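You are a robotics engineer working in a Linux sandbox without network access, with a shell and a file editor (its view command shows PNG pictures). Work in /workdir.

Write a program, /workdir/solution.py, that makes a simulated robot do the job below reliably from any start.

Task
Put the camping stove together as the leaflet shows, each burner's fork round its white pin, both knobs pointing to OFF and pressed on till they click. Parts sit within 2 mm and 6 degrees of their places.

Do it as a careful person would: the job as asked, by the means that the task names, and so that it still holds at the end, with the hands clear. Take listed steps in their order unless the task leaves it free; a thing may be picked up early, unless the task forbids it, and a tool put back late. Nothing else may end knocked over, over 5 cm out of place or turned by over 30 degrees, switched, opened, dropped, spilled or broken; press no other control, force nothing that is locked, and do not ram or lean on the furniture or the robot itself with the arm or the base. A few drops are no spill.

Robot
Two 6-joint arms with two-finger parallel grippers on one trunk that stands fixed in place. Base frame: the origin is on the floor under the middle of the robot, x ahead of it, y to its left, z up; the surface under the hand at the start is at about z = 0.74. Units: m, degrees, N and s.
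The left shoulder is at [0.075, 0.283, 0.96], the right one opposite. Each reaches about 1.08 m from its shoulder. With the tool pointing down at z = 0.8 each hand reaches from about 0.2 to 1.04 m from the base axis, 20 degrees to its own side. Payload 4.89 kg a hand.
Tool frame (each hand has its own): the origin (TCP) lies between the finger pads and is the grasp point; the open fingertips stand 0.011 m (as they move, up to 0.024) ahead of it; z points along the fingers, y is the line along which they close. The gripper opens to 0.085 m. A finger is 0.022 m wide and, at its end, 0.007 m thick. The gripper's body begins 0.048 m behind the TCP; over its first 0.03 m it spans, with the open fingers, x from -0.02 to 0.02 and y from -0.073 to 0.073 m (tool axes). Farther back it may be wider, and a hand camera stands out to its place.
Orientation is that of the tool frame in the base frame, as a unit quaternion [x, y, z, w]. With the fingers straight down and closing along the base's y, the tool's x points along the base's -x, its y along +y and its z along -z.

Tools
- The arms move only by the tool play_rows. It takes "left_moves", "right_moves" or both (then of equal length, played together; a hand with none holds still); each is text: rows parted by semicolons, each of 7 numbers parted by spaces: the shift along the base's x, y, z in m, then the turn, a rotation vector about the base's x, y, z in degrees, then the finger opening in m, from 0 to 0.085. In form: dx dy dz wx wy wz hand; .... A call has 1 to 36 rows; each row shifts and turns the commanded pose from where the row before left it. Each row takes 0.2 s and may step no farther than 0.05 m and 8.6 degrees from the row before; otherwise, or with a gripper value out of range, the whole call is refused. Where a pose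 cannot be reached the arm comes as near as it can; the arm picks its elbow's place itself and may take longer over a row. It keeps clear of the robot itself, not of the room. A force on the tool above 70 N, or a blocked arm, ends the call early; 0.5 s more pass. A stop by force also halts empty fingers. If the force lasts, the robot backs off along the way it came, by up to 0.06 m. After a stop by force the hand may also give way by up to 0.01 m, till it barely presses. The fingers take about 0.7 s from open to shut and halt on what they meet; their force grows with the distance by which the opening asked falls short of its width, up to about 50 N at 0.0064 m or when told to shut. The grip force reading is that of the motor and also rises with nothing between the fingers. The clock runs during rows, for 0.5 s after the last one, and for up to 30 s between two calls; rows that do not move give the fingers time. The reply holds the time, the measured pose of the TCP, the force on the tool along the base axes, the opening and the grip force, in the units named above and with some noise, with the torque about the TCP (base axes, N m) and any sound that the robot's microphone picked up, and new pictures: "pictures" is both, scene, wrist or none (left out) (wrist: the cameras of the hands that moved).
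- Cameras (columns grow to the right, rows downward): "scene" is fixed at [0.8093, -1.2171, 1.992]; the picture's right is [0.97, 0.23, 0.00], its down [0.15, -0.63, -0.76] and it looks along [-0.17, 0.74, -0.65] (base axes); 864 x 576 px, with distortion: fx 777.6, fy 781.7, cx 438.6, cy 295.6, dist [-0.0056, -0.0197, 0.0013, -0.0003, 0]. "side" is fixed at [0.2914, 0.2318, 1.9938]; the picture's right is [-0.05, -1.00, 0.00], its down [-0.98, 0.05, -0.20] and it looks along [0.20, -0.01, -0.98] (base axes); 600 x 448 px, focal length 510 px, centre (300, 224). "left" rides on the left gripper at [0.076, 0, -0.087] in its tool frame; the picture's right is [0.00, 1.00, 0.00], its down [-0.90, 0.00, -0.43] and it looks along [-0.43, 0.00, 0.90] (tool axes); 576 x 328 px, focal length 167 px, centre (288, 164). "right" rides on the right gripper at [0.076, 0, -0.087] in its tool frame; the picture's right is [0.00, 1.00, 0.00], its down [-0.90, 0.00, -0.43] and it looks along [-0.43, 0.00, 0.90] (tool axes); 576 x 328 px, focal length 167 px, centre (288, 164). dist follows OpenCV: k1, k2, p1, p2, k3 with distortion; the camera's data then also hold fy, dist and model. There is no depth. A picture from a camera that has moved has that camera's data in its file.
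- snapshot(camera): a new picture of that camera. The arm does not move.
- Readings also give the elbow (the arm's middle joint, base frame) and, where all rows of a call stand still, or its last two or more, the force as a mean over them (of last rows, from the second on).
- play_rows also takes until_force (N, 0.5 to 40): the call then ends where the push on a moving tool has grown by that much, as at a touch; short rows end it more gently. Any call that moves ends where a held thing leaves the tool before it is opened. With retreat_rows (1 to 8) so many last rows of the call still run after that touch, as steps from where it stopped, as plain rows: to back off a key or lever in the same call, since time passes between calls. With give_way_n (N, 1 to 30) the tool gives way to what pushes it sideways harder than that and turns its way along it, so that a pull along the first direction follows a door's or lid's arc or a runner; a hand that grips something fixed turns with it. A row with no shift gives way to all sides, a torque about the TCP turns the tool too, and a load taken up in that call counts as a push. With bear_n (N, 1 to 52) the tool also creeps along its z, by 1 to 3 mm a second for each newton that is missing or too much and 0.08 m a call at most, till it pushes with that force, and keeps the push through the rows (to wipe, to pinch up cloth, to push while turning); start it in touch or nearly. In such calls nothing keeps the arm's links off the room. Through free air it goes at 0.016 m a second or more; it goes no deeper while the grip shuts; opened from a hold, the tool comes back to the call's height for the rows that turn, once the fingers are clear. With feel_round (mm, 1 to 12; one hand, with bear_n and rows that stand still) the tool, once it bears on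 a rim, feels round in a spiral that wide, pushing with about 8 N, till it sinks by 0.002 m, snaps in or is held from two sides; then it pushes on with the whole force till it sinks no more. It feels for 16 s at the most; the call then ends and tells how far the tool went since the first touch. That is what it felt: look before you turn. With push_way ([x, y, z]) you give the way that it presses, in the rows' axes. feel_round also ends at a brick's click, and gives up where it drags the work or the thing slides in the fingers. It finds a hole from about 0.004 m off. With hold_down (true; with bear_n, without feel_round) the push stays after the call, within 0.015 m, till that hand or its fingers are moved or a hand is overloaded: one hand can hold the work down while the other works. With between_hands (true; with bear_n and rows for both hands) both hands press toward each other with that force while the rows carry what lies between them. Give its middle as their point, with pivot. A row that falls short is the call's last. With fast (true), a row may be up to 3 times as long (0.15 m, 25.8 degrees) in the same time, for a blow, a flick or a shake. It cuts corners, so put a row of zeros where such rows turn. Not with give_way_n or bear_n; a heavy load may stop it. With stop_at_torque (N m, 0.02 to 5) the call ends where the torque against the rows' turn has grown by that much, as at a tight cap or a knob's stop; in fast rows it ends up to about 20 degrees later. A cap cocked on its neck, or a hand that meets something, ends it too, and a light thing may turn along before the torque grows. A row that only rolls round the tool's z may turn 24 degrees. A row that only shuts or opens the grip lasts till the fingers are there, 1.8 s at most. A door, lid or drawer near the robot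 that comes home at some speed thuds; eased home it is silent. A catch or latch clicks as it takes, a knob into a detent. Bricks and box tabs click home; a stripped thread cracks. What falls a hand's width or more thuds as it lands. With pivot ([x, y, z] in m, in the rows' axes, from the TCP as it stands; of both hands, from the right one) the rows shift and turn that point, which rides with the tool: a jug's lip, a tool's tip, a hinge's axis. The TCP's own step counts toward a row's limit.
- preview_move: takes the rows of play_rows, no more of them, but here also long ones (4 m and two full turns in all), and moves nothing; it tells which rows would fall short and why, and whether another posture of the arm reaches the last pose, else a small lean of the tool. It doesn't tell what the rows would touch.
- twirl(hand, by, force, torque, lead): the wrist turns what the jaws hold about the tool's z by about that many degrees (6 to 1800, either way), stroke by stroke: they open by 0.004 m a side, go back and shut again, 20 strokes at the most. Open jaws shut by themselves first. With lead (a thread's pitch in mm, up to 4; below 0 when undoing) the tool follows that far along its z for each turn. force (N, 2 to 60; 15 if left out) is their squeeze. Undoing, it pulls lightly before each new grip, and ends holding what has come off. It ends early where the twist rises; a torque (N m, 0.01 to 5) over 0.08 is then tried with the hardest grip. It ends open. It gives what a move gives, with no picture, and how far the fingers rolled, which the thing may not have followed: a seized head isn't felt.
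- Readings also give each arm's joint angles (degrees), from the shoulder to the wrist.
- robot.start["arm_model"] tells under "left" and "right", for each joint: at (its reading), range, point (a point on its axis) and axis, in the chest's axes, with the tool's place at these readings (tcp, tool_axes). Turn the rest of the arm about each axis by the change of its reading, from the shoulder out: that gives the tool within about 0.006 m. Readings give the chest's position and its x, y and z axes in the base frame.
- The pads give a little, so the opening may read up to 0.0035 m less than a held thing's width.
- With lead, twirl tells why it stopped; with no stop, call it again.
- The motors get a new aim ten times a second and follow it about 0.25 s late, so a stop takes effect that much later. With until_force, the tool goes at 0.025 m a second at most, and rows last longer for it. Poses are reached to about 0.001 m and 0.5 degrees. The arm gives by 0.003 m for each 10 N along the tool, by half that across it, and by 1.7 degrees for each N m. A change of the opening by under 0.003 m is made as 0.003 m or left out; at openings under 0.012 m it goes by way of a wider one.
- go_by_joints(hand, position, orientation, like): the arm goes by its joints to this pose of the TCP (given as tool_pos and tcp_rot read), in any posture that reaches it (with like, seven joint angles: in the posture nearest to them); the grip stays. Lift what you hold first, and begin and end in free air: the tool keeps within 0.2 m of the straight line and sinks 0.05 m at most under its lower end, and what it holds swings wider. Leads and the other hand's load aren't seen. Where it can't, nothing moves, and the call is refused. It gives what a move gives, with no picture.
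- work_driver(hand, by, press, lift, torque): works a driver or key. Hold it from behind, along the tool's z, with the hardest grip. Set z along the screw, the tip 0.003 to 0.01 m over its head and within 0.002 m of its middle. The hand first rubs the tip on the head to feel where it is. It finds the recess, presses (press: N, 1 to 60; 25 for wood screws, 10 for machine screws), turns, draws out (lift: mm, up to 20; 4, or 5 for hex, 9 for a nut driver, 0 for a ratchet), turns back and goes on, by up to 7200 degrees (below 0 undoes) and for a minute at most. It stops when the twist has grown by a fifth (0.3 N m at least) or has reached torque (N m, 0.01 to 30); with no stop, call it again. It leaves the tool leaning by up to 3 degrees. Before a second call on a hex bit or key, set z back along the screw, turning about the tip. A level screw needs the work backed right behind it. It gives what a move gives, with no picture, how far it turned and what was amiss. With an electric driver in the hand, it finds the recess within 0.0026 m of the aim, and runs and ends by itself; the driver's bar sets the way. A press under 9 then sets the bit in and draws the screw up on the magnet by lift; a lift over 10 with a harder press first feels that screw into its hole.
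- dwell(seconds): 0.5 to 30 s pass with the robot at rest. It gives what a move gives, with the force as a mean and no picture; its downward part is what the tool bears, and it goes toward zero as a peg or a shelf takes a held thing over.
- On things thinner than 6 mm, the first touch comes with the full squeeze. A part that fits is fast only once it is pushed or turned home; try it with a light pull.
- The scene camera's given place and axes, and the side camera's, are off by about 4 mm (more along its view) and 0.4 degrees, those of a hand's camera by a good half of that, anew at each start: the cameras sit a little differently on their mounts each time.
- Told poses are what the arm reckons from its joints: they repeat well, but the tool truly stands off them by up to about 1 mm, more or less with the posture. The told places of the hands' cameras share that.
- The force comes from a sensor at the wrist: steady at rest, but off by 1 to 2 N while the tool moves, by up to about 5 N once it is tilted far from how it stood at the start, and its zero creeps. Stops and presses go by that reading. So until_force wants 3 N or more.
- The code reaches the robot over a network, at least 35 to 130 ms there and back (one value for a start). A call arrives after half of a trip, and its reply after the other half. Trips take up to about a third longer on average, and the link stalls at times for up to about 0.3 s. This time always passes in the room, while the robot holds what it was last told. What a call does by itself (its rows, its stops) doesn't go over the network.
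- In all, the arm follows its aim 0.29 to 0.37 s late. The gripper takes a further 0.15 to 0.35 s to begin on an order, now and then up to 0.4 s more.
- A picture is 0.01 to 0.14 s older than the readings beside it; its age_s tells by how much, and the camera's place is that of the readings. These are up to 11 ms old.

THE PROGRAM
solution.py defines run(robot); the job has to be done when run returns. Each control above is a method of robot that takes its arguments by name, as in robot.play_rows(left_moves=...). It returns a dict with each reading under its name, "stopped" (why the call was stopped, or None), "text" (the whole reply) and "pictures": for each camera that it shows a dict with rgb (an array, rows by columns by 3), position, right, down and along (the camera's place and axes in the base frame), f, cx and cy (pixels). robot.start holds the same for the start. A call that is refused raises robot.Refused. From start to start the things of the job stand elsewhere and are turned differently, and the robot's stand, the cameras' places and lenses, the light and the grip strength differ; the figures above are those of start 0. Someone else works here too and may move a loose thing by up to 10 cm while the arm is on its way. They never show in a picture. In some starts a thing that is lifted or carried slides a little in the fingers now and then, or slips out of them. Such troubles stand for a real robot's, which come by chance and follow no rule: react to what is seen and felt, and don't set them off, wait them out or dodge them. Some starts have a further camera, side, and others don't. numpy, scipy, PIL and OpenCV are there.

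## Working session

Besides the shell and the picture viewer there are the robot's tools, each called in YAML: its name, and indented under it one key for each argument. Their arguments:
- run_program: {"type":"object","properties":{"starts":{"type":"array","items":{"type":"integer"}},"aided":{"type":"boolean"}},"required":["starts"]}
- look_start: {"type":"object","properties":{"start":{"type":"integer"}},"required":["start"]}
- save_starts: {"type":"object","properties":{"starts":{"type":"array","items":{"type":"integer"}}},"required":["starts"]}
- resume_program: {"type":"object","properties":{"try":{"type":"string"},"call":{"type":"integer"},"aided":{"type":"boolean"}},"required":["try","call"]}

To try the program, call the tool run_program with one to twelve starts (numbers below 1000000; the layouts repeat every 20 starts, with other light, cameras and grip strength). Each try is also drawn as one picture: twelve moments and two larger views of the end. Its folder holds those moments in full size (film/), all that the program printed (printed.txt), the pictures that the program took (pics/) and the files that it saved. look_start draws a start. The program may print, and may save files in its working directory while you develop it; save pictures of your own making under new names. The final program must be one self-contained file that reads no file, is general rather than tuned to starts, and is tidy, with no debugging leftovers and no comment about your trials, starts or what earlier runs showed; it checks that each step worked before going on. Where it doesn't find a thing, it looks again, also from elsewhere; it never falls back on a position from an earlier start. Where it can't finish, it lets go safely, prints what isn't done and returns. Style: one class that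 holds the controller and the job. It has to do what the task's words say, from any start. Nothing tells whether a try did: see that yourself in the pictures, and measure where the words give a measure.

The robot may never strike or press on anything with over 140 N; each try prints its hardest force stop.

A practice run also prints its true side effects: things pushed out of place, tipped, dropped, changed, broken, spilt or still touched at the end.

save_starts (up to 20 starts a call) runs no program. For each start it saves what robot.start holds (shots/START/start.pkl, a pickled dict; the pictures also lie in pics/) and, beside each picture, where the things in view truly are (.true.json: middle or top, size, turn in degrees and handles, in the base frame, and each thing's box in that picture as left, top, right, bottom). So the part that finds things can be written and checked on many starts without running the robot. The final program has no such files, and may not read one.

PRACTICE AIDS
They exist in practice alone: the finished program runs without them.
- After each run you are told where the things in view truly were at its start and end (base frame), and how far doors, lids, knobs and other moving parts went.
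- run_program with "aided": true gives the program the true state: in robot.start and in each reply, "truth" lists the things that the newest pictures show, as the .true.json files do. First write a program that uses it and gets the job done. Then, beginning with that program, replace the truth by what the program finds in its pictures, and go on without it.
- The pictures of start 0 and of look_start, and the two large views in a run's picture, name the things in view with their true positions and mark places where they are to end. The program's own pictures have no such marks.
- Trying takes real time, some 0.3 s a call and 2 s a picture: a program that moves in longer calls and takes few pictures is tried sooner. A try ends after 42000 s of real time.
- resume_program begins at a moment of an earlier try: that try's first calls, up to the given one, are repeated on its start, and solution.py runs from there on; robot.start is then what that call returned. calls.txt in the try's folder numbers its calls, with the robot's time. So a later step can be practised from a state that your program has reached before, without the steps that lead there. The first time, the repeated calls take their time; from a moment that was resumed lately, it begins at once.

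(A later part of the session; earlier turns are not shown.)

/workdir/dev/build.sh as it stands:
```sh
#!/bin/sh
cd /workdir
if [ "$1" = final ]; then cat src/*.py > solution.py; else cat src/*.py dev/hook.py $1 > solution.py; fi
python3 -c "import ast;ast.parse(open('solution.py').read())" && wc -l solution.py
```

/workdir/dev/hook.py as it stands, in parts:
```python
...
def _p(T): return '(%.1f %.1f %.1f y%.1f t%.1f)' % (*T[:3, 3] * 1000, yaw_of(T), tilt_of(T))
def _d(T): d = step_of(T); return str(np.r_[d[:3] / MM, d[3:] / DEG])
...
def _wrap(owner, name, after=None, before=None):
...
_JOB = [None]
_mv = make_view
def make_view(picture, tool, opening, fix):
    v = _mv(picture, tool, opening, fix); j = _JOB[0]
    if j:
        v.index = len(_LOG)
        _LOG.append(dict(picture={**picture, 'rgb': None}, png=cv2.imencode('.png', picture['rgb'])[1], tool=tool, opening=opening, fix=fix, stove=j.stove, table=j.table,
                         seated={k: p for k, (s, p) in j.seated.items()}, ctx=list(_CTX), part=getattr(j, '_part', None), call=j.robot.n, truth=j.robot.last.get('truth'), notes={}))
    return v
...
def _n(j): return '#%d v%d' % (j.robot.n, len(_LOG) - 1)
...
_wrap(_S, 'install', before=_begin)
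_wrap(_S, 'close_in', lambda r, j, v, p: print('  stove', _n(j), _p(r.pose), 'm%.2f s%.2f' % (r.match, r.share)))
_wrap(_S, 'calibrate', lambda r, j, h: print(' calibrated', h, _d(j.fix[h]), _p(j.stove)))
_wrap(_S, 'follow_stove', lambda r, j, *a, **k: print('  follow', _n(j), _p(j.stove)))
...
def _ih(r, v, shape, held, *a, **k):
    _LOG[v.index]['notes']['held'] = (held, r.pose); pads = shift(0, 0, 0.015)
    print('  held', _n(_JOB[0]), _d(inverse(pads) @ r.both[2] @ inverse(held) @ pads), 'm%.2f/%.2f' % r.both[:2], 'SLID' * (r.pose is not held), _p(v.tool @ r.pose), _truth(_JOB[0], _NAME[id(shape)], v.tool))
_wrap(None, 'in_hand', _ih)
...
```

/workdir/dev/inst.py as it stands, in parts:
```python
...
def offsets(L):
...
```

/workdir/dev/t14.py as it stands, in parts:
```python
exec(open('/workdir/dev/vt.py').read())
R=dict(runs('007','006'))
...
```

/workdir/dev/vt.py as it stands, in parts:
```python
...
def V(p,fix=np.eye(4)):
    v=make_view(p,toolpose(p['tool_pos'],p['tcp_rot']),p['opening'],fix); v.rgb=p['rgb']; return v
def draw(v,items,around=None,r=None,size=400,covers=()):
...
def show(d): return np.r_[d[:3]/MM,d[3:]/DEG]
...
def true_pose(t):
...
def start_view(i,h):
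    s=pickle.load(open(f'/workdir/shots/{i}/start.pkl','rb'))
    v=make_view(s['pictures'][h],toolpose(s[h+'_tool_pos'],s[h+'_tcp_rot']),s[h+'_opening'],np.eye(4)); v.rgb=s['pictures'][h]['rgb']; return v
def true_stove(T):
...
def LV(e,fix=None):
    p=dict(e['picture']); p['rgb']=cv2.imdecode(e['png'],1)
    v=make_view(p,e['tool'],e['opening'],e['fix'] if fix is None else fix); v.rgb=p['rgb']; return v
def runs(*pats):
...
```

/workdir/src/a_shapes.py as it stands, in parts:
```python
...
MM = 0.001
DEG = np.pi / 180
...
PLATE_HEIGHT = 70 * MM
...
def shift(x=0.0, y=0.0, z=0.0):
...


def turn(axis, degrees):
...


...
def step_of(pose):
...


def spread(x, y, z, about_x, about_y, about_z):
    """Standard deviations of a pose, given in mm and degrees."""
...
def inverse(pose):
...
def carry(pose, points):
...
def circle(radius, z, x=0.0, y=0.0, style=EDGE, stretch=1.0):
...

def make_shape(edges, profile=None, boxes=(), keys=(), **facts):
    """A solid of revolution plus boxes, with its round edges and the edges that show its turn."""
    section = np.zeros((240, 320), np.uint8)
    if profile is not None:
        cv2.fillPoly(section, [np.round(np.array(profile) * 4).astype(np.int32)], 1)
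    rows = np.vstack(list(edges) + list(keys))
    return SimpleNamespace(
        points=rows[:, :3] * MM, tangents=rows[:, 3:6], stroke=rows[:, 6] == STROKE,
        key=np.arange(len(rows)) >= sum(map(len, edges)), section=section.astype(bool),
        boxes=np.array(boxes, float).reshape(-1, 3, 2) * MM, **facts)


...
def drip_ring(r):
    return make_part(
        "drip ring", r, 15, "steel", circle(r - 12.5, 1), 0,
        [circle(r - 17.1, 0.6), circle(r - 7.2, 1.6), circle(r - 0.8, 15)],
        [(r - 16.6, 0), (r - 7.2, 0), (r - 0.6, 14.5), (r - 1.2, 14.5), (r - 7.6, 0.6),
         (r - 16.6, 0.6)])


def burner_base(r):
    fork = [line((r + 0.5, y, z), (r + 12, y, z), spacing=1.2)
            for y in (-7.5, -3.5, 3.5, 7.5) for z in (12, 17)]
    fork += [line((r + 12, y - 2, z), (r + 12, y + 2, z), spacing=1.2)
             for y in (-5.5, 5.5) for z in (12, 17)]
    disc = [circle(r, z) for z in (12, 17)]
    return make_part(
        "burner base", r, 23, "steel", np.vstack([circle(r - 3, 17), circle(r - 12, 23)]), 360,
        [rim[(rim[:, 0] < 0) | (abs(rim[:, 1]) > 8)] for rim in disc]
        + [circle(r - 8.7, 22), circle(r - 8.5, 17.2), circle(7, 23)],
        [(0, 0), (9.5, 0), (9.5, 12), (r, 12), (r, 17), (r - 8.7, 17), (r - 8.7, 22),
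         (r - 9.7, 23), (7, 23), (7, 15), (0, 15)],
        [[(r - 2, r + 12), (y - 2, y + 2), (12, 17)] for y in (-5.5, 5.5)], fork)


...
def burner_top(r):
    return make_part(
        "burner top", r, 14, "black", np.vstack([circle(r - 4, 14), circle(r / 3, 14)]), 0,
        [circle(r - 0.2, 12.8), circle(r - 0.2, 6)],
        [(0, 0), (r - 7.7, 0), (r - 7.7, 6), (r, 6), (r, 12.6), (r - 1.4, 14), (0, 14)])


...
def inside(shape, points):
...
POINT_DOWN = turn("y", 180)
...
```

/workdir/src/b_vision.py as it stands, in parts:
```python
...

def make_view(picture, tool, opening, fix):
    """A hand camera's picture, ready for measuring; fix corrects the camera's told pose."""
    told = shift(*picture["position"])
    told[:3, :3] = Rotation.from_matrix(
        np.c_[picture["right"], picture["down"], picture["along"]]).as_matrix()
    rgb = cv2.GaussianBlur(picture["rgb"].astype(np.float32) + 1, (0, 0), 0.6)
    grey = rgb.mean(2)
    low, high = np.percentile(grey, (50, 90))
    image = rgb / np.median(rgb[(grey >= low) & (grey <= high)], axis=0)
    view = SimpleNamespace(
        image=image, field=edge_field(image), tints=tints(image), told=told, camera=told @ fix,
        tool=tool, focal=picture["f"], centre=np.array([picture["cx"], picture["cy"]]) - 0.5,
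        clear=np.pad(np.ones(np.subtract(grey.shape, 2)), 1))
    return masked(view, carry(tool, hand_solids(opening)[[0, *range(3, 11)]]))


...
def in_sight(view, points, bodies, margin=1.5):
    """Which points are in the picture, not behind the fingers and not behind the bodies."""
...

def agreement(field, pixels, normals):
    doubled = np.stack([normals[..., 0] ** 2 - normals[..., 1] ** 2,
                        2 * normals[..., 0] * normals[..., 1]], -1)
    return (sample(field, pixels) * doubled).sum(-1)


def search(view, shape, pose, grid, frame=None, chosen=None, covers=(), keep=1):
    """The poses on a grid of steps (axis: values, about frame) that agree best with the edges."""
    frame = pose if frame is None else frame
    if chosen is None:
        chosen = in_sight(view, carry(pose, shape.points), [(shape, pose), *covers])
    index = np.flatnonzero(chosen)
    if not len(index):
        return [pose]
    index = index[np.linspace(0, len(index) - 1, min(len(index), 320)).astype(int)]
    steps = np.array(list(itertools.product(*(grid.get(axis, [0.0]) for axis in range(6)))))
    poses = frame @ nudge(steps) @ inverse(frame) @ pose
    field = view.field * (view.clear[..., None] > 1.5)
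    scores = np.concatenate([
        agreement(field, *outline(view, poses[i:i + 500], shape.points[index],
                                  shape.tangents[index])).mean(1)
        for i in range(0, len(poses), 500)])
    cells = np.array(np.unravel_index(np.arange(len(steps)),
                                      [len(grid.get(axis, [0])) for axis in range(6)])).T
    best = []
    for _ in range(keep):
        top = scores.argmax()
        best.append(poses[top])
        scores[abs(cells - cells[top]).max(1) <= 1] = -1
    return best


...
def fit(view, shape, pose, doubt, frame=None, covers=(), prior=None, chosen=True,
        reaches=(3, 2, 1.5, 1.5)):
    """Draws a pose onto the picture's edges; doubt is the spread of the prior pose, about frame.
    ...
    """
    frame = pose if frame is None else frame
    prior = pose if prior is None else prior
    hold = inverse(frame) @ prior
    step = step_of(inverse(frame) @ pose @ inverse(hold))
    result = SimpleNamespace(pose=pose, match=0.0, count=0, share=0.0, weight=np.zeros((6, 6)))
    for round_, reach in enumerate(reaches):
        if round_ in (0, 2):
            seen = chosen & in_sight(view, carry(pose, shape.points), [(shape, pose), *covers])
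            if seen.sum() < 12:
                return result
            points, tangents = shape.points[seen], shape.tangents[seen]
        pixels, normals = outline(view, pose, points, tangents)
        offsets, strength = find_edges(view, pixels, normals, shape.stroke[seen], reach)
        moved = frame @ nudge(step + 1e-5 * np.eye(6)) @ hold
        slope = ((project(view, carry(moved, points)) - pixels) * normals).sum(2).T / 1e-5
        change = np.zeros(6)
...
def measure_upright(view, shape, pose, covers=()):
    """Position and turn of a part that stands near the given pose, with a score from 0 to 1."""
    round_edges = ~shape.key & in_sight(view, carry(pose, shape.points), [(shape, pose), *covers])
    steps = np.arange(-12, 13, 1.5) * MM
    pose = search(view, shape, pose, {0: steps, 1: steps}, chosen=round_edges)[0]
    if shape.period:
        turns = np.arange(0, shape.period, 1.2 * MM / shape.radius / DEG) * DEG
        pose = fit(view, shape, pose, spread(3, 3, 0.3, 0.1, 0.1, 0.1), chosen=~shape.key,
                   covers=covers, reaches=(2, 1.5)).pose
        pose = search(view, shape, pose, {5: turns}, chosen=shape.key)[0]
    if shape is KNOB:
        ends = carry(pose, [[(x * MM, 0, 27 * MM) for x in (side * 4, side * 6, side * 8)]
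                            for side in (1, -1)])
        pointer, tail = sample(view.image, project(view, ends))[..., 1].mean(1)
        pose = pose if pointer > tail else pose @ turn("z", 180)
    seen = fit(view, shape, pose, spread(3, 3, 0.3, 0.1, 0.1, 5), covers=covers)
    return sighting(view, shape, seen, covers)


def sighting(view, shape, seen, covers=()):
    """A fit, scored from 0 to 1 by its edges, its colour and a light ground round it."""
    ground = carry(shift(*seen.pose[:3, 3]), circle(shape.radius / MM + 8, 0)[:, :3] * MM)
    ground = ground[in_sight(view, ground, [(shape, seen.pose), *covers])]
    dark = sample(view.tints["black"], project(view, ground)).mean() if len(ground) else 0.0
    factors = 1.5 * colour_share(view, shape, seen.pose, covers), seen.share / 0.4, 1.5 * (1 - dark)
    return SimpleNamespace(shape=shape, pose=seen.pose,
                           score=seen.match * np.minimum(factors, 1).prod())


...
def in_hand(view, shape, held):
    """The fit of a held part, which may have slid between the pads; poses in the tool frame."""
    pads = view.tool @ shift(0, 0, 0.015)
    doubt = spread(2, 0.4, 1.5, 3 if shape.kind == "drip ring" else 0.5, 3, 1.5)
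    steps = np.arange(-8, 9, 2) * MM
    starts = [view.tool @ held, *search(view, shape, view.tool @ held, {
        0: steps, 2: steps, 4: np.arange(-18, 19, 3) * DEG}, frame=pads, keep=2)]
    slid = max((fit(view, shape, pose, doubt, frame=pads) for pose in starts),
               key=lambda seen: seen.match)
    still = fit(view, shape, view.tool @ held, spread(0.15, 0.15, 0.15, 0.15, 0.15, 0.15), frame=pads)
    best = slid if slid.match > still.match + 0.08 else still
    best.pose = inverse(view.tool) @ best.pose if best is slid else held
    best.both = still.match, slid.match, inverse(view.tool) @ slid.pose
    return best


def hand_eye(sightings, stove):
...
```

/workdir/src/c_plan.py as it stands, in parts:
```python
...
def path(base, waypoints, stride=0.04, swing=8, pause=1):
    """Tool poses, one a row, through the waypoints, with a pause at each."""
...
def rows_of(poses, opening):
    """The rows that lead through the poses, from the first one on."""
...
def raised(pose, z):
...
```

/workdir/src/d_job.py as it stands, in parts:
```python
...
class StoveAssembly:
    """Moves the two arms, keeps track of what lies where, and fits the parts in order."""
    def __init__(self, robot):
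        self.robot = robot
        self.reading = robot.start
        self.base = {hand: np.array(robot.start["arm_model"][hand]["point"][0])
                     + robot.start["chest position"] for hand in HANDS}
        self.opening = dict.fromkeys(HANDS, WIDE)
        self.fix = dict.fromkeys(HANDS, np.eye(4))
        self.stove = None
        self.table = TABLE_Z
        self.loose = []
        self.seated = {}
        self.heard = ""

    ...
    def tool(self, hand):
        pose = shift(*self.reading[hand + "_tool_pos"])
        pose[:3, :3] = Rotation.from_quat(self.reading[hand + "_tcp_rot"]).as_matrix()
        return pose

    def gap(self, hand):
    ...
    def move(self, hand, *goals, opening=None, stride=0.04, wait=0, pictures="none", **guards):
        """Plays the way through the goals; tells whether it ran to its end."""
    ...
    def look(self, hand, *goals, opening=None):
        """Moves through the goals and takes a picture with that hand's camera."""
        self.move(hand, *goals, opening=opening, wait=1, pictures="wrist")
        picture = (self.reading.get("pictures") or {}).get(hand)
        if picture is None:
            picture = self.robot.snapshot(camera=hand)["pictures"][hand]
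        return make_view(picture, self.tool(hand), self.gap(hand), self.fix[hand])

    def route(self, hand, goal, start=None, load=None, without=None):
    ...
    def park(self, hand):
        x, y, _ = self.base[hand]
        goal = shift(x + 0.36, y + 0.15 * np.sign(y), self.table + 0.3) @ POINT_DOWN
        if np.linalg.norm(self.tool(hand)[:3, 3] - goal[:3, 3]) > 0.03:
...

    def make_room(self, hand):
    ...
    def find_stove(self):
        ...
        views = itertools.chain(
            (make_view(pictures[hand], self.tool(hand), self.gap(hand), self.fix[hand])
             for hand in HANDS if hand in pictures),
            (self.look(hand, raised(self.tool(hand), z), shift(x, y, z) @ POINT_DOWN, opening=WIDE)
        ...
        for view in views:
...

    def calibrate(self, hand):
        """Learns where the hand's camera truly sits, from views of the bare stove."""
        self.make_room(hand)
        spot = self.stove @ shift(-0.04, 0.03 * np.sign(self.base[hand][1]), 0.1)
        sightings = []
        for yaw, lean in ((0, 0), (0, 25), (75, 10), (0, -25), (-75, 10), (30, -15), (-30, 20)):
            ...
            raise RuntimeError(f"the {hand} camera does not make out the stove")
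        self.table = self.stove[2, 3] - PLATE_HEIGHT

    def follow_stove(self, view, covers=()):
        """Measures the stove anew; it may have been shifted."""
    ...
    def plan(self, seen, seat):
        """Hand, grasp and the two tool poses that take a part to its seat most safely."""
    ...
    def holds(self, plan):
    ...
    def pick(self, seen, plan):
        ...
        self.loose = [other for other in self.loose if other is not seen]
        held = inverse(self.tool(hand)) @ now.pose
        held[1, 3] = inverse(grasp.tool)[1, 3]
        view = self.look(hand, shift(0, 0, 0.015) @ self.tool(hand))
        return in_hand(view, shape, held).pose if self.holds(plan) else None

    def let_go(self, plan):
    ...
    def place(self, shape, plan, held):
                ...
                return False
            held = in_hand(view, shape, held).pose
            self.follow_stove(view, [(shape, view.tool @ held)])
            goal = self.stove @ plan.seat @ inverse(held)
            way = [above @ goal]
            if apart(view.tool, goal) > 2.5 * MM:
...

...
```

```bash
cd /workdir; python3 - <<'E'
def sub(path,a,b):
    s=open(path).read(); assert s.count(a)==1,(a,s.count(a)); open(path,'w').write(s.replace(a,b))
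A='src/a_shapes.py'; V='src/b_vision.py'; J='src/d_job.py'; P='src/c_plan.py'
sub(A,"[circle(r - 17.1, 0.6), circle(r - 7.2, 1.6), circle(r - 0.8, 15)]","[circle(r - 17.2, 0.6), circle(r - 6.6, 1.6), circle(r - 0.5, 15)]")
sub(A,"[circle(r - 8.7, 22), circle(r - 8.5, 17.2), circle(7, 23)]","[circle(r - 9, 22.2), circle(6.7, 23)]")
sub(A,"(r - 8.7, 17), (r - 8.7, 22),\n         (r - 9.7, 23), (7, 23), (7, 15), (0, 15)]","(r - 8.9, 17), (r - 8.9, 21.5),\n         (r - 10.4, 23), (7, 23), (7, 15), (0, 15)]")
sub(A,"""[circle(r - 0.2, 12.8), circle(r - 0.2, 6)],
        [(0, 0), (r - 7.7, 0), (r - 7.7, 6), (r, 6), (r, 12.6), (r - 1.4, 14), (0, 14)])""","""[circle(r - 0.4, 12.8), circle(r - 0.2, 6), circle(r - 7.7, 0)],
        [(0, 0), (r - 8, 0), (r - 8, 6.3), (r - 0.4, 6.3), (r - 0.4, 12.3), (r - 2.5, 13.6),
         (0, 13.6)])""")
sub(V,'''def agreement(field''','''def edges_in_sight(view, shape, pose, covers=()):
    """Which edge samples show in the picture; of a black part only its outline does."""
    seen = in_sight(view, carry(pose, shape.points), [(shape, pose), *covers])
    if shape.colour == "black":
        ray = shape.points - carry(inverse(pose), view.camera[:3, 3])
        ray /= np.linalg.norm(ray, axis=1, keepdims=True)
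        beyond = shape.points[:, None] + np.arange(1.5, 9)[:, None] * MM * ray[:, None]
        seen &= ~inside(shape, beyond).any(1)
    return seen


def agreement(field''')
sub(V,"chosen = in_sight(view, carry(pose, shape.points), [(shape, pose), *covers])","chosen = edges_in_sight(view, shape, pose, covers)")
sub(V,"seen = chosen & in_sight(view, carry(pose, shape.points), [(shape, pose), *covers])","seen = chosen & edges_in_sight(view, shape, pose, covers)")
sub(V,"round_edges = ~shape.key & in_sight(view, carry(pose, shape.points), [(shape, pose), *covers])","round_edges = ~shape.key & edges_in_sight(view, shape, pose, covers)")
sub(A,"def make_shape(edges, profile=None, boxes=(), keys=(), **facts):","def make_shape(edges, profile=None, boxes=(), keys=(), colour=\"steel\", **facts):")
sub(A,"boxes=np.array(boxes, float).reshape(-1, 3, 2) * MM, **facts)","boxes=np.array(boxes, float).reshape(-1, 3, 2) * MM, colour=colour, **facts)")
sub(V,"seen.share / 0.4,","seen.share / 0.25,")
E
cat > dev/t16.py <<'E'
exec(open('/workdir/dev/inst.py').read())
pads=shift(0,0,0.015)
for run,L in runs(*sys.argv[1:]):
    off=offsets(L); print(run)
    for i,e in enumerate(L):
        if not e['part']: continue
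        name=e['part'].split(' ',1)[1] if ('support' in e['part'] or 'knob' in e['part']) else e['part']; sh=SHAPE[name]
        hand=round(float(e['fix'][0,3]),6)
        if 'upright' in e['notes']:
            old=e['notes']['upright']; now=measure_upright(LV(e),sh,raised(old,0.74+off[hand][2]))
            t=min([t for t in e['truth'] if t['name']==name],key=lambda t:np.linalg.norm(t['centre']-e['tool'][:3,3]))
            err=(now.pose[:3,3]-off[hand]-true_pose(t)[:3,3])@e['tool'][:3,:3]*1000; k=0
            if now.score>0.3: print('\n %-18s %.2f %s'%(name,now.score,err[:2].round(1)),end='')
        if 'held' in e['notes']:
            if 'pick' in e['ctx']:
                y=e['notes']['held'][0][1,3]; held=e['notes']['held'][0]@inverse(old)@now.pose; held[1,3]=y
            k+=1
            if k>2: continue
            r=in_hand(LV(e),sh,held); d=show(step_of(inverse(pads)@r.both[2]@inverse(held)@pads))
            print(' | %.2f/%.2f %s'%(*r.both[:2],d[[0,1,2,4]].round(1)),end='')
    print()
E
sed -i 's/    best = slid if slid.match > still.match + 0.08 else still/    both = still.match, slid.match, inverse(view.tool) @ slid.pose\n&/; s/    best.both = still.match.*/    best.both = both/' src/b_vision.py
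python3 dev/t16.py 007 | sed 's/  */ /g' | sort | grep -v '^$' | grep -v 007
```

```text
 gas knob 0.69 [-0.9 -0.5] | 0.57/0.64 [-5.7 0.1 6. 8.1] | 0.68/0.71 [-3.9 -0.1 3.5 6.4]
 gas knob 0.70 [-0.5 -0. ] | 0.70/0.74 [-2.6 0.2 2.1 4.2] | 0.67/0.75 [-2.6 0.1 1.8 5.9]
 gas knob 0.72 [-0.4 0.6] | 0.58/0.69 [-2.9 -0.4 1.1 5.5] | 0.69/0.70 [-1.3 -0.2 -0.6 3.7]
 gas knob 0.72 [-0.6 -0.7] | 0.38/0.75 [-0.6 0.8 -0.6 2.9] | 0.64/0.73 [-0.8 0.1 -0.5 4.3]
 gas knob 0.77 [-0.7 -0.2] | 0.75/0.79 [ 3.2 -0.2 -2.4 -3.3] | 0.75/0.82 [ 2.9 -0.1 -2.4 -3.3]
 gas knob 0.77 [-0.9 1. ] | 0.69/0.75 [-0.6 -0.3 -0.3 2.4] | 0.30/0.74 [-2.4 -0.7 3.3 6.4]
 large burner base 0.49 [0. 0.1]
 large burner base 0.54 [0.4 0.2]
 large burner base 0.55 [ 0.1 -0.2] | 0.41/0.48 [-1.7 -0.3 2.1 -3.1] | 0.38/0.43 [-0.1 -0.3 0.6 -1.6]
 large burner base 0.55 [-0.4 -0.1] | 0.56/0.56 [-1.3 0.1 2. -1.8] | 0.63/0.65 [ 0.1 -0.2 0.3 -0.6]
 large burner base 0.61 [ 0.5 -0.2] | 0.58/0.59 [-0.3 -0.2 0.2 0.2] | 0.59/0.60 [-0.3 -0.4 0.2 -0.3]
 large burner base 0.61 [-0. 0.4] | 0.53/0.56 [-1.1 -0.2 1.9 -2.8] | 0.39/0.58 [ 1.8 -0.1 -2. -4.3]
 large burner top 0.92 [-0.7 0.4] | 0.87/0.94 [-0.7 0.1 0.3 0.1] | 0.78/0.83 [-0.9 -0.2 1.2 -1.8]
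 large burner top 0.93 [-0.9 -0. ] | 0.85/0.95 [-0.5 -0.4 0.2 0.2] | 0.59/0.73 [-0.3 -0.3 2. -4.8]
 large burner top 0.96 [ 0.2 -0.4] | 0.95/0.96 [-0.1 0. 0.2 -0.3] | 0.86/0.88 [-0.3 0.1 0.4 -0.2]
 large burner top 0.96 [-0.1 0.3] | 0.91/0.94 [-0.3 -0.2 -0.1 0.2] | 0.77/0.83 [-0.2 -0.4 0.3 -0.5]
 large drip ring 0.59 [-0.4 0.3] | 0.54/0.56 [ 0.3 0.1 0.4 -0. ] | 0.61/0.65 [-0. -0. 2.9 -0.5]
 large drip ring 0.63 [ 0.1 -0.3]
 large drip ring 0.66 [ 0.1 -0.4] | 0.57/0.62 [ 2.1 0.3 -0.1 -0.9] | 0.53/0.58 [ 0.4 0.3 0.8 -0.8]
 large drip ring 0.66 [ 0.1 -0.7] | 0.56/0.63 [0.2 0.3 1.3 0.3] | 0.52/0.57 [ 0.3 0.6 2.4 -0.6]
 large drip ring 0.69 [-1. 0.1] | 0.61/0.72 [ 0.8 -0. -0.5 0.2] | 0.60/0.68 [ 1.5 0.4 -0.6 -0.2]
 large flame ring 0.74 [-0.6 -0.2] | 0.71/0.73 [-0.4 -0.3 0.3 -0.3] | 0.68/0.71 [-0.4 -0.3 0.7 -0.6]
 large flame ring 0.75 [-0.5 -0.1] | 0.71/0.77 [ 0. -0.5 0.6 -0.2] | 0.61/0.65 [-0.2 -0.1 0.9 -0.7]
 large flame ring 0.75 [-0.7 -0.4] | 0.78/0.79 [-0.3 -0.1 0.5 -0.4] | 0.71/0.76 [-0.3 0. 1.1 -0.7]
 large flame ring 0.77 [-0.4 0. ] | 0.66/0.75 [-0.4 -0.7 0.1 -0.5] | 0.60/0.76 [-1.2 -0.7 0.6 -1.2]
 pan support 0.75 [-0.9 -0.2] | 0.72/0.73 [ 0.1 -0.1 -0.1 -0. ] | 0.71/0.73 [-0.1 -0. -0.4 0.2]
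 pan support 0.77 [-0.4 0.2] | 0.77/0.79 [ 0. 0.1 -0.1 -0. ] | 0.72/0.76 [-0.5 0.1 -0.1 -0.3]
 pan support 0.79 [-1.1 -0.5] | 0.79/0.79 [ 0.1 -0.3 -0. 0. ] | 0.76/0.78 [-0.3 -0.1 -0.4 0. ]
 pan support 0.82 [0.6 0.1] | 0.75/0.78 [ 0. -0.5 -0.2 0.1]
 pan support 0.83 [-0.2 0.7] | 0.80/0.83 [-0.1 -0.6 -0.1 0. ] | 0.75/0.79 [-0.7 0. 0.1 0.1]
 pan support 0.84 [ 0.1 -0.3] | 0.83/0.85 [-0.5 0.1 -0.1 0.1] | 0.71/0.79 [-1. -0.4 -0.1 0.1]
 pan support 0.85 [-0.4 -0.3] | 0.77/0.84 [-0.4 -1.2 -0.2 0.1] | 0.31/0.85 [-1.4 0.1 0.6 -4.2]
 pan support 0.86 [ 0.2 -0.6] | 0.84/0.85 [-0.3 0.1 -0.1 0.1] | 0.75/0.82 [-0.4 -0.1 -0.3 -1.5]
 pan support 0.86 [ 0.3 -0.5] | 0.84/0.85 [-0.3 0. 0.5 0.2] | 0.44/0.84 [-0.7 0.1 0.3 -1.3]
 pan support 0.86 [-0.3 0.3] | 0.85/0.85 [ 0.1 -0. -0.3 0.1] | 0.34/0.83 [-0. -0.1 0.6 -2.8]
 pan support 0.87 [-0.5 -0.2] | 0.85/0.85 [-0.4 0.1 0.1 0.1] | 0.41/0.85 [-0.6 0. 0.2 -1.7]
 pan support 0.87 [0. 0.1] | 0.85/0.86 [-0.3 -0.2 0.1 0.2] | 0.82/0.83 [-0.3 -0.2 0.5 -0.5]
 small burner base 0.55 [ 0.1 -0.6] | 0.52/0.55 [-0.8 0.1 0.6 -0.1] | 0.51/0.54 [ 0.2 0. 0.5 -0.6]
 small burner base 0.55 [-0.4 0.3] | 0.57/0.59 [-0.2 -0.1 0.7 -0.8] | 0.48/0.55 [ 0.9 -0.4 0.1 -0.1]
 small burner base 0.56 [ 0.3 -0. ] | 0.57/0.59 [-1.2 -0.3 1.1 -1.1] | 0.61/0.63 [-1.1 -0.2 0.9 -1.4]
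 small burner base 0.58 [-0. 0.1] | 0.52/0.56 [-1.1 0.2 2. -1. ]
 small burner base 0.62 [ 0.7 -0.5] | 0.71/0.71 [-0.4 0.1 0.3 -0.1] | 0.59/0.61 [ 0.2 -0.3 -0.2 0.4]
 small burner top 0.89 [-0.7 -0.3] | 0.87/0.95 [-1.2 -0.1 1.3 -0.8] | 0.78/0.78 [-0.1 -0.1 0.2 -0. ]
 small burner top 0.94 [-1.1 -0.5] | 0.88/0.94 [-0.2 -0.2 0.4 0.6] | 0.73/0.72 [ 0. -0.1 0.1 -0.3]
 small burner top 0.95 [0.3 0.2] | 0.88/0.94 [-0.6 -0.1 0.5 0.4] | 0.79/0.82 [-0.1 -0.1 0.5 -0.4]
 small burner top 0.96 [-0.5 -0.2] | 0.93/0.94 [-0.1 -0. 0.1 -0.3] | 0.79/0.81 [ 0.2 -0. 0.2 -0.1]
 small drip ring 0.51 [-0.5 0.9] | 0.53/0.58 [-0.2 0.4 1.3 0.1] | 0.49/0.58 [-0.4 0.7 3. -1. ]
 small drip ring 0.55 [-0.4 1.5] | 0.53/0.55 [ 0.3 0. 0.8 -0.1] | 0.52/0.57 [-0.7 0.2 -0. 1.2]
 small drip ring 0.55 [-0.8 0.9]
 small drip ring 0.61 [-0.5 0.9] | 0.57/0.59 [-0.4 -0.1 0.6 0.2] | 0.62/0.65 [ 0.2 0.3 0.3 -0.1]
 small drip ring 0.61 [0.1 0. ] | 0.56/0.59 [-0.4 0.2 0.8 -0.1] | 0.58/0.61 [ 1.9 0.2 1.5 -1.6]
 small flame ring 0.71 [-0.9 0.3] | 0.76/0.78 [-0.3 -0.2 0.4 0. ] | 0.70/0.71 [-0.2 0. 0.1 0.1]
 small flame ring 0.72 [0.6 0.3] | 0.67/0.75 [-0.3 -0.7 0.3 0.4] | 0.54/0.63 [-0.7 -0.4 0.5 -1.5]
 small flame ring 0.76 [-0.7 -0.1] | 0.66/0.75 [-0.3 -0.6 0.2 -0. ] | 0.61/0.71 [-0.3 -0.6 0.5 -0.7]
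 small flame ring 0.78 [-0.1 -0.8] | 0.70/0.75 [-0.6 -0.2 0.7 0. ] | 0.71/0.77 [-1.1 -0.1 1.1 -0.5]
 small flame ring 0.79 [-0.2 -0.2]
```

```bash
cd /workdir; cat > dev/t16.py <<'E'
exec(open('/workdir/dev/inst.py').read())
pads=shift(0,0,0.015)
for run,L in runs(*sys.argv[1:]):
    off=offsets(L); print(run)
    for i,e in enumerate(L):
        if not e['part']: continue
        name=e['part'].split(' ',1)[1] if ('support' in e['part'] or 'knob' in e['part']) else e['part']; sh=SHAPE[name]
        hand=round(float(e['fix'][0,3]),6)
        if 'upright' in e['notes']:
            old=e['notes']['upright']; now=measure_upright(LV(e),sh,raised(old,0.74+off[hand][2])); k=0
            if now.score>0.3: print('\n %-18s %s v%d'%(name,run[4:],i),end='')
        if 'held' in e['notes']:
            if 'pick' in e['ctx']:
                y=e['notes']['held'][0][1,3]; held=e['notes']['held'][0]@inverse(old)@now.pose; held[1,3]=y
            k+=1
            if k>2: continue
            v=LV(e); r=in_hand(v,sh,held)
            t=fit(v,sh,v.tool@held,spread(.2,.2,.15,.15,.2,.2),frame=v.tool@pads)
            d=show(step_of(inverse(pads)@inverse(v.tool)@t.pose@inverse(held)@pads))
            print(' | %.2f/%.2f %s'%(t.match,r.both[1],d[[0,1,2,4]].round(1)),'***'*bool(r.both[1]>t.match+0.1),end='')
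    print()
E
python3 dev/t16.py 007 | sed 's/  */ /g' | sort | grep -v '^$' | grep -v ^007 | grep "knob\|\*\*\*\|support\|large burner"
```

```text
 gas knob start11 v83 | 0.47/0.75 [-0. 0.3 -0. 0. ] *** | 0.67/0.73 [0.2 0.1 0. 0.1] 
 gas knob start11 v89 | 0.71/0.74 [-0. 0.2 -0. -0. ] | 0.69/0.75 [0.1 0.1 0. 0. ] 
 gas knob start12 v77 | 0.71/0.75 [ 0. -0.2 -0. 0. ] | 0.36/0.74 [ 0.1 -0.3 0. 0. ] ***
 gas knob start12 v83 | 0.76/0.79 [ 0.1 -0.1 0. 0. ] | 0.75/0.82 [ 0.1 -0.1 0. 0. ] 
 gas knob start15 v83 | 0.62/0.69 [-0.1 -0.2 -0. -0. ] | 0.70/0.70 [-0. -0.2 0. 0. ] 
 gas knob start15 v88 | 0.60/0.64 [-0.2 0.1 -0.1 -0.1] | 0.69/0.71 [-0. -0. -0. -0.] 
 large burner base start1 v40 | 0.54/0.56 [ 0.1 -0.2 0.1 -0. ] | 0.45/0.58 [ 0.6 -0.2 0.2 -0. ] ***
 large burner base start11 v31 | 0.58/0.59 [-0.1 -0.1 -0. 0.1] | 0.60/0.60 [-0.1 -0.3 -0. -0. ] 
 large burner base start12 v28
 large burner base start12 v30 | 0.56/0.56 [ 0.1 -0.1 0.1 0. ] | 0.64/0.65 [ 0.2 -0.1 0.1 -0. ] 
 large burner base start15 v39
 large burner base start15 v41 | 0.43/0.48 [-0. -0.2 0. -0. ] | 0.38/0.43 [ 0.1 -0.1 0. -0. ] 
 large burner top start1 v60 | 0.93/0.94 [-0.2 -0.2 -0.1 0. ] | 0.78/0.83 [ 0. -0.2 0. -0. ] 
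 large burner top start11 v63 | 0.96/0.96 [-0. 0. -0. -0.] | 0.86/0.88 [-0. 0.1 0. 0. ] 
 large burner top start12 v53 | 0.90/0.94 [-0.3 0. -0.1 0. ] | 0.79/0.83 [-0.1 -0.1 -0. -0. ] 
 large burner top start15 v63 | 0.88/0.95 [-0.2 -0.2 -0. 0. ] | 0.63/0.73 [ 0.1 -0.2 0.1 0. ] ***
 pan support start1 v102 | 0.85/0.86 [-0.2 -0.2 -0. 0.1] | 0.83/0.83 [-0.3 -0.2 0.2 -0.6] 
 pan support start1 v111 | 0.84/0.85 [-0.2 -0. 0.2 -0. ] | 0.82/0.84 [-0.7 0. 0.3 -1.2] 
 pan support start1 v70 | 0.76/0.78 [-0. -0.4 -0.1 0.2] 
 pan support start1 v75 | 0.85/0.85 [-0.3 0.1 0. 0. ] | 0.45/0.85 [-0.4 0. -0. -0.6] ***
 pan support start1 v84 | 0.84/0.85 [-0.2 0.1 -0.1 0.1] | 0.79/0.82 [-0.6 -0.1 0.1 -1.1] 
 pan support start1 v93 | 0.85/0.85 [ 0.1 0. -0.1 0.2] | 0.37/0.83 [-0.2 0.1 -0. -0.3] ***
 pan support start11 v73 | 0.78/0.84 [-0.2 -0.7 -0.1 -0. ] | 0.31/0.85 [ 0.1 0.1 0.1 -0.1] ***
 pan support start11 v78 | 0.77/0.79 [-0. 0. -0. 0.] | 0.74/0.76 [-0.5 0.1 -0. -0.2] 
 pan support start12 v66 | 0.84/0.85 [-0.4 0.1 -0.1 0. ] | 0.75/0.79 [-0.8 -0.3 -0.1 -0.1] 
 pan support start12 v71 | 0.79/0.79 [ 0.1 -0.2 0. 0. ] | 0.77/0.78 [-0.2 -0.1 -0.1 0.1] 
 pan support start15 v73 | 0.82/0.83 [-0.1 -0.5 -0.1 0. ] | 0.77/0.79 [-0.5 -0.1 -0. -0.1] 
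 pan support start15 v78 | 0.73/0.73 [ 0.1 -0.1 0. 0. ] | 0.72/0.73 [-0.1 -0.1 -0.1 0.2] 
```

```bash
cd /workdir; sed -i 's/spread(.2,.2,.15,.15,.2,.2)/spread(.6,.7,.3,.15,.3,.3)/' dev/t16.py; python3 dev/t16.py 007 | sed 's/  */ /g' | sort | grep -v '^$' | grep -v ^007 | grep "knob\|\*\*\*\|drip\|large burner"
```

```text
 gas knob start11 v83 | 0.71/0.75 [ 0. 1. -0. 0.] | 0.70/0.73 [0.5 0.2 0. 0.1] 
 gas knob start11 v89 | 0.73/0.74 [-0. 0.3 -0. 0. ] | 0.72/0.75 [ 0.2 0.1 -0. 0. ] 
 gas knob start12 v77 | 0.73/0.75 [-0. -0.4 -0. 0. ] | 0.74/0.74 [ 1. -0.8 0.1 0.1] 
 gas knob start12 v83 | 0.79/0.79 [ 0.2 -0.2 0.1 0. ] | 0.77/0.82 [ 0.1 -0.1 0.1 -0. ] 
 gas knob start15 v83 | 0.68/0.69 [-0.3 -0.4 -0.1 -0. ] | 0.71/0.70 [-0.1 -0.3 0. 0. ] 
 gas knob start15 v88 | 0.63/0.64 [-0.4 0.2 -0.1 -0. ] | 0.68/0.71 [-0.1 -0.1 -0. -0. ] 
 large burner base start1 v40 | 0.55/0.56 [ 0.1 -0.4 0.1 0. ] | 0.54/0.58 [ 1.1 -0.2 0.1 -0. ] 
 large burner base start11 v31 | 0.59/0.59 [-0.2 -0.2 0.1 0.1] | 0.60/0.60 [-0.1 -0.4 0. -0. ] 
 large burner base start12 v28
 large burner base start12 v30 | 0.56/0.56 [ 0.1 -0.1 0.2 0.1] | 0.65/0.65 [ 0.3 -0.3 0. -0.1] 
 large burner base start15 v39
 large burner base start15 v41 | 0.44/0.48 [-0.2 -0.6 0. -0.1] | 0.38/0.43 [ 0.2 -0.2 0.1 0. ] 
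 large burner top start1 v60 | 0.94/0.94 [-0.3 -0.2 -0. 0. ] | 0.82/0.83 [-0.1 -0.4 0. -0. ] 
 large burner top start11 v63 | 0.96/0.96 [-0. 0. -0. -0.] | 0.87/0.88 [-0.1 0.1 0.1 0. ] 
 large burner top start12 v53 | 0.92/0.94 [-0.5 0.1 0.1 0.1] | 0.80/0.83 [-0.2 -0.2 -0. -0.1] 
 large burner top start15 v63 | 0.95/0.95 [-0.4 -0.5 0.1 0.1] | 0.70/0.73 [ 0.3 -0.6 0.1 0. ] 
 large drip ring start1 v21
 large drip ring start1 v30 | 0.61/0.62 [ 0.6 0.2 -0.1 -0. ] | 0.54/0.58 [ 0.2 0.3 -0. -0.2] 
 large drip ring start11 v18 | 0.61/0.63 [0.5 0.4 0.1 0.3] | 0.58/0.57 [0.4 1.2 0. 0. ] 
 large drip ring start12 v18 | 0.70/0.72 [ 1. -0.5 -0.3 -0.1] | 0.66/0.68 [ 0.8 -0.2 -0.2 -0.1] 
 large drip ring start15 v18 | 0.55/0.56 [ 0.4 0. -0.1 0. ] | 0.61/0.65 [0.2 0.3 0.1 0. ] 
 pan support start1 v93 | 0.85/0.85 [ 0.1 -0. -0.2 0.1] | 0.42/0.83 [-0.3 0.2 0.1 -1. ] ***
 pan support start11 v73 | 0.85/0.84 [-0.4 -1.4 -0.2 0.1] | 0.31/0.85 [ 0.1 0.2 0.1 -0.2] ***
 small drip ring start1 v35 | 0.57/0.59 [-0.3 0.2 -0.1 -0. ] | 0.60/0.61 [ 0.3 0.6 -0.1 -0.1] 
 small drip ring start11 v26 | 0.55/0.58 [0.1 0.5 0.1 0.1] | 0.58/0.58 [-0.1 1.5 0.1 -0. ] 
 small drip ring start12 v23 | 0.58/0.59 [-0.3 -0.3 -0.1 0. ] | 0.65/0.65 [ 0.3 0.2 -0.1 -0.1] 
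 small drip ring start15 v25
 small drip ring start15 v34 | 0.54/0.55 [ 0.4 -0.4 -0.1 -0.1] | 0.53/0.57 [ 0.6 0. -0.1 0.1] 
```

```bash
cd /workdir; python3 - <<'E'
def sub(path,a,b):
    s=open(path).read(); assert s.count(a)==1,(a,s.count(a)); open(path,'w').write(s.replace(a,b))
A='src/a_shapes.py'; V='src/b_vision.py'; J='src/d_job.py'; P='src/c_plan.py'
sub(V,'''    still = fit(view, shape, view.tool @ held, spread(0.15, 0.15, 0.15, 0.15, 0.15, 0.15), frame=pads)
    both = still.match, slid.match, inverse(view.tool) @ slid.pose
    best = slid if slid.match > still.match + 0.08 else still
    best.pose = inverse(view.tool) @ best.pose if best is slid else held
    best.both = both
    return best
''','''    still = fit(view, shape, view.tool @ held, spread(0.6, 0.7, 0.3, 0.15, 0.3, 0.3), frame=pads)
    best = slid if slid.match > still.match + 0.1 else still
    return SimpleNamespace(pose=inverse(view.tool) @ best.pose, match=best.match,
                           slid=best is slid)
''')
sub(V,'''def make_view(picture, tool, opening, fix):
    """A hand camera's picture, ready for measuring; fix corrects the camera's told pose."""
    told = shift(*picture["position"])''','''def make_view(picture, tool, opening, fix, offset):
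    """A hand camera's picture, ready for measuring.

    fix corrects the camera's told pose on the hand, offset the hand's in the room.
    """
    told = shift(*picture["position"] + offset)''')
sub(J,'''        self.stove = None
''','''        self.offset = dict.fromkeys(HANDS, np.zeros(3))
        self.stove = None
''')
sub(J,'''        pose = shift(*self.reading[hand + "_tool_pos"])''','''        pose = shift(*self.reading[hand + "_tool_pos"] + self.offset[hand])''')
sub(J,'''        return make_view(picture, self.tool(hand), self.gap(hand), self.fix[hand])
''','''        return self.view(hand, picture)

    def view(self, hand, picture):
        return make_view(picture, self.tool(hand), self.gap(hand), self.fix[hand],
                         self.offset[hand])
''')
sub(J,'''            (make_view(pictures[hand], self.tool(hand), self.gap(hand), self.fix[hand])
             for hand in HANDS if hand in pictures),''','''            (self.view(hand, pictures[hand]) for hand in HANDS if hand in pictures),''')
sub(J,'''        self.table = self.stove[2, 3] - PLATE_HEIGHT
''','''        if hand != HANDS[0]:
            self.offset[hand] = known[:3, 3] - self.stove[:3, 3]
            self.stove = known
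        self.table = self.stove[2, 3] - PLATE_HEIGHT
''')
sub(J,'''        self.make_room(hand)
        spot = self.stove @ shift(-0.04''','''        self.make_room(hand)
        known = self.stove
        spot = self.stove @ shift(-0.04''')
sub(J,'''        held = inverse(self.tool(hand)) @ now.pose
''','''        held = inverse(self.tool(hand)) @ take @ inverse(grasp.tool)
''')
sub(J,'''        view = self.look(hand, shift(0, 0, 0.015) @ self.tool(hand))
        return in_hand(view, shape, held).pose if self.holds(plan) else None
''','''        self.move(hand, shift(0, 0, 0.015) @ self.tool(hand))
        return held if self.holds(plan) else None
''')
sub(J,'''            held = in_hand(view, shape, held).pose
            self.follow_stove(view, [(shape, view.tool @ held)])
            goal = self.stove @ plan.seat @ inverse(held)
''','''            now = in_hand(view, shape, held)
            held = now.pose if now.slid else held
            self.follow_stove(view, [(shape, view.tool @ now.pose)])
            goal = self.stove @ plan.seat @ inverse(now.pose)
''')
sub(J,"goal = shift(x + 0.36, y + 0.15 * np.sign(y), self.table + 0.3) @ POINT_DOWN","goal = shift(x + 0.33, y + 0.22 * np.sign(y), self.table + 0.36) @ POINT_DOWN")
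H='dev/hook.py'
sub(H,"""print('  held', _n(_JOB[0]), _d(inverse(pads) @ r.both[2] @ inverse(held) @ pads), 'm%.2f/%.2f' % r.both[:2], 'SLID' * (r.pose is not held),""","""print('  held', _n(_JOB[0]), _d(inverse(pads) @ r.pose @ inverse(held) @ pads), 'm%.2f' % r.match, 'SLID' * bool(r.slid),""")
sub(H,"def make_view(picture, tool, opening, fix):\n    v = _mv(picture, tool, opening, fix)","def make_view(picture, tool, opening, fix, offset):\n    v = _mv(picture, tool, opening, fix, offset)")
sub(H,"opening=opening, fix=fix,","opening=opening, fix=fix, offset=offset,")
sub(H,"_d(j.fix[h]), _p(j.stove)","_d(j.fix[h]), j.offset[h] * 1000, _p(j.stove)")
sub(H,"_wrap(_S, 'close_in'","""def _moved(r, j, hand, *goals, **k):
    if r and goals and 'until_force' not in k and np.linalg.norm(j.tool(hand)[:3, 3] - goals[-1][:3, 3]) > 0.003:
        print('   SHORT', _n(j), hand, _p(j.tool(hand) @ POINT_DOWN), _p(goals[-1] @ POINT_DOWN), [l for l in j.reading['text'].split('\\n') if 'short' in l])
_wrap(_S, 'move', _moved)
_wrap(_S, 'close_in'""")
T='dev/vt.py'
s=open(T).read()
s=s.replace("p['opening'],fix)","p['opening'],fix,np.zeros(3))").replace("s[h+'_opening'],np.eye(4))","s[h+'_opening'],np.eye(4),np.zeros(3))").replace("e['fix'] if fix is None else fix)","e['fix'] if fix is None else fix,e.get('offset',np.zeros(3)))")
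open(T,'w').write(s)
E
cat > dev/p1.py <<'E'

def run(robot):
    j = StoveAssembly(robot); j.find_stove()
    def ok(hand, pose):
        poses = path(j.base[hand], [j.tool(hand), raised(pose, 0.9), pose], 0.25, 50, pause=0)
        t = robot.preview_move(**{hand + '_moves': ';'.join(rows_of(poses, 0.05))})['text']
        if 'fall short' not in t: return '.'
        rows = t.split('short: row')[1].split('(')[0]
        last = str(len(poses) - 1) in rows.replace(',', ' ').split()
        why = 'B' if 'body' in t else 'O' if 'other arm' in t else 'S' if 'itself' in t else '?'
        if why == '?': print(t[:200])
        return why if last else why.lower()
    j.park('right'); j.move('left', shift(0.45, 0.4, 0.95) @ POINT_DOWN)
    print(j.base, j.reading['text'])
    for hand in HANDS:
        j.make_room(hand); b = j.base[hand]; j.move(hand, shift(0.45, b[1], 0.95) @ POINT_DOWN)
        for heading in (-50, 0, 40):
            for yaw, lean in ((0, 0), (90, 0), (180, 0), (0, 20), (0, 35), (180, -20), (90, 20)):
                row = ''
                for d in (0.18, 0.2, 0.22, 0.24, 0.26, 0.28, 0.3, 0.32):
                    h = heading * np.sign(b[1])
                    pose = shift(b[0] + d * np.cos(h * DEG), b[1] + d * np.sin(h * DEG), 0.765) @ turn('z', h + yaw) @ turn('y', lean) @ POINT_DOWN
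                    row += ok(hand, pose)
                print(hand, heading, yaw, lean, row)
    for park in ((0.39, 0.64, 1.10), (0.25, 0.72, 1.10), (0.65, 0.7, 1.10), (0.40, 0.5, 1.25), (0.06, 0.78, 1.1)):
        j.move('right', shift(0.5, -0.1, 1.0) @ POINT_DOWN)
        j.move('left', shift(*park) @ turn('z', 30) @ POINT_DOWN)
        print('park', park, j.reading['left_tool_pos'], j.reading['left_elbow'], j.reading['left_joint angles'])
        for x in (0.25, 0.3, 0.35, 0.4):
            print(x, ''.join(ok('right', shift(x, y, 0.765) @ POINT_DOWN) for y in (0.15, 0.2, 0.25, 0.3, 0.35, 0.4)))
E
dev/build.sh dev/p1.py
```

```text
1267 solution.py
```

run_program:
  starts: [15]
  aided: true

```text
start 15: the program crashed; ended at 0 s after 0 calls; force stops 0; side effects: none; picture: runs/008_start15/film.png
truly, at the start (base frame, m): large drip ring middle [0.357, -0.327, 0.747], turned -91.0 degrees; large burner base middle [0.36, 0.411, 0.751], turned 168.0 degrees; large flame ring middle [0.309, 0.058, 0.746], turned -154.0 degrees; large burner top middle [0.266, 0.229, 0.747], turned -75.0 degrees; pan support middle [0.566, 0.472, 0.766], turned -4.0 degrees; small drip ring middle [0.31, 0.6, 0.747], turned -58.0 degrees; small burner base middle [0.279, -0.039, 0.751], turned -113.0 degrees; small flame ring middle [0.265, 0.359, 0.746], turned -95.0 degrees; small burner top middle [0.272, 0.148, 0.747], turned 77.0 degrees; pan support middle [0.545, -0.195, 0.766], turned 124.0 degrees; gas knob middle [0.442, 0.679, 0.753], turned -119.0 degrees; gas knob middle [0.588, -0.395, 0.753], turned -121.0 degrees; camping stove middle [0.477, 0.15, 0.791], turned -90.0 degrees; leaflet middle [0.777, 0.096, 0.873], turned -95.0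 degrees
truly, at the end (base frame, m): large drip ring middle [0.357, -0.327, 0.747], turned -91.0 degrees; large burner base middle [0.36, 0.411, 0.751], turned 168.0 degrees; large flame ring middle [0.309, 0.058, 0.746], turned -154.0 degrees; large burner top middle [0.266, 0.229, 0.747], turned -75.0 degrees; pan support middle [0.566, 0.472, 0.766], turned -4.0 degrees; small drip ring middle [0.31, 0.6, 0.747], turned -58.0 degrees; small burner base middle [0.279, -0.039, 0.751], turned -113.0 degrees; small flame ring middle [0.265, 0.359, 0.746], turned -95.0 degrees; small burner top middle [0.272, 0.148, 0.747], turned 77.0 degrees; pan support middle [0.545, -0.195, 0.766], turned 124.0 degrees; gas knob middle [0.442, 0.679, 0.753], turned -119.0 degrees; gas knob middle [0.588, -0.395, 0.753], turned -121.0 degrees; camping stove middle [0.477, 0.15, 0.791], turned -90.0 degrees; leaflet middle [0.777, 0.096, 0.873], turned -95.0 degrees
Traceback (most recent call last):
  File "solution.py", line 1240, in run
    j = StoveAssembly(robot); j.find_stove()
                              ~~~~~~~~~~~~^^
  File "solution.py", line 899, in find_stove
    seen = self.spot_stove(view)
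  File "solution.py", line 882, in spot_stove
    return max((self.close_in(view, pose) for pose in guesses), key=lambda seen: seen.match)
  File "solution.py", line 882, in <genexpr>
    return max((self.close_in(view, pose) for pose in guesses), key=lambda seen: seen.match)
                ~~~~~~~~~~~~~^^^^^^^^^^^^
  File "solution.py", line 1186, in g
    if after: after(r, *a, **k)
              ~~~~~^^^^^^^^^^^^
  File "solution.py", line 1207, in <lambda>
    _wrap(_S, 'close_in', lambda r, j, v, p: print('  stove', _n(j), _p(r.pose), 'm%.2f s%.2f' % (r.match, r.share)))
                                                              ~~^^^
  File "solution.py", line 1200, in _n
    def _n(j): return '#%d v%d' % (j.robot.n, len(_LOG) - 1)
                      ~~~~~~~~~~^~~~~~~~~~~~~~~~~~~~~~~~~~~~
TypeError: %d format: a real number is required, not function
```

```bash
cd /workdir; grep -v "^  stove" runs/008*/printed.txt | cut -c1-200 | head -110
```

```text
Traceback (most recent call last):
  File "solution.py", line 1240, in run
    j = StoveAssembly(robot); j.find_stove()
                              ~~~~~~~~~~~~^^
  File "solution.py", line 899, in find_stove
    seen = self.spot_stove(view)
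  File "solution.py", line 882, in spot_stove
    return max((self.close_in(view, pose) for pose in guesses), key=lambda seen: seen.match)
  File "solution.py", line 882, in <genexpr>
    return max((self.close_in(view, pose) for pose in guesses), key=lambda seen: seen.match)
                ~~~~~~~~~~~~~^^^^^^^^^^^^
  File "solution.py", line 1186, in g
    if after: after(r, *a, **k)
              ~~~~~^^^^^^^^^^^^
  File "solution.py", line 1207, in <lambda>
    _wrap(_S, 'close_in', lambda r, j, v, p: print('  stove', _n(j), _p(r.pose), 'm%.2f s%.2f' % (r.match, r.share)))
                                                              ~~^^^
  File "solution.py", line 1200, in _n
    def _n(j): return '#%d v%d' % (j.robot.n, len(_LOG) - 1)
                      ~~~~~~~~~~^~~~~~~~~~~~~~~~~~~~~~~~~~~~
TypeError: %d format: a real number is required, not function
```

```bash
cd /workdir; sed -i 's/j = StoveAssembly(robot); j.find_stove()/j = StoveAssembly(_Robot(robot)); j.find_stove()/' dev/p1.py; dev/build.sh dev/p1.py
```

```text
1267 solution.py
```

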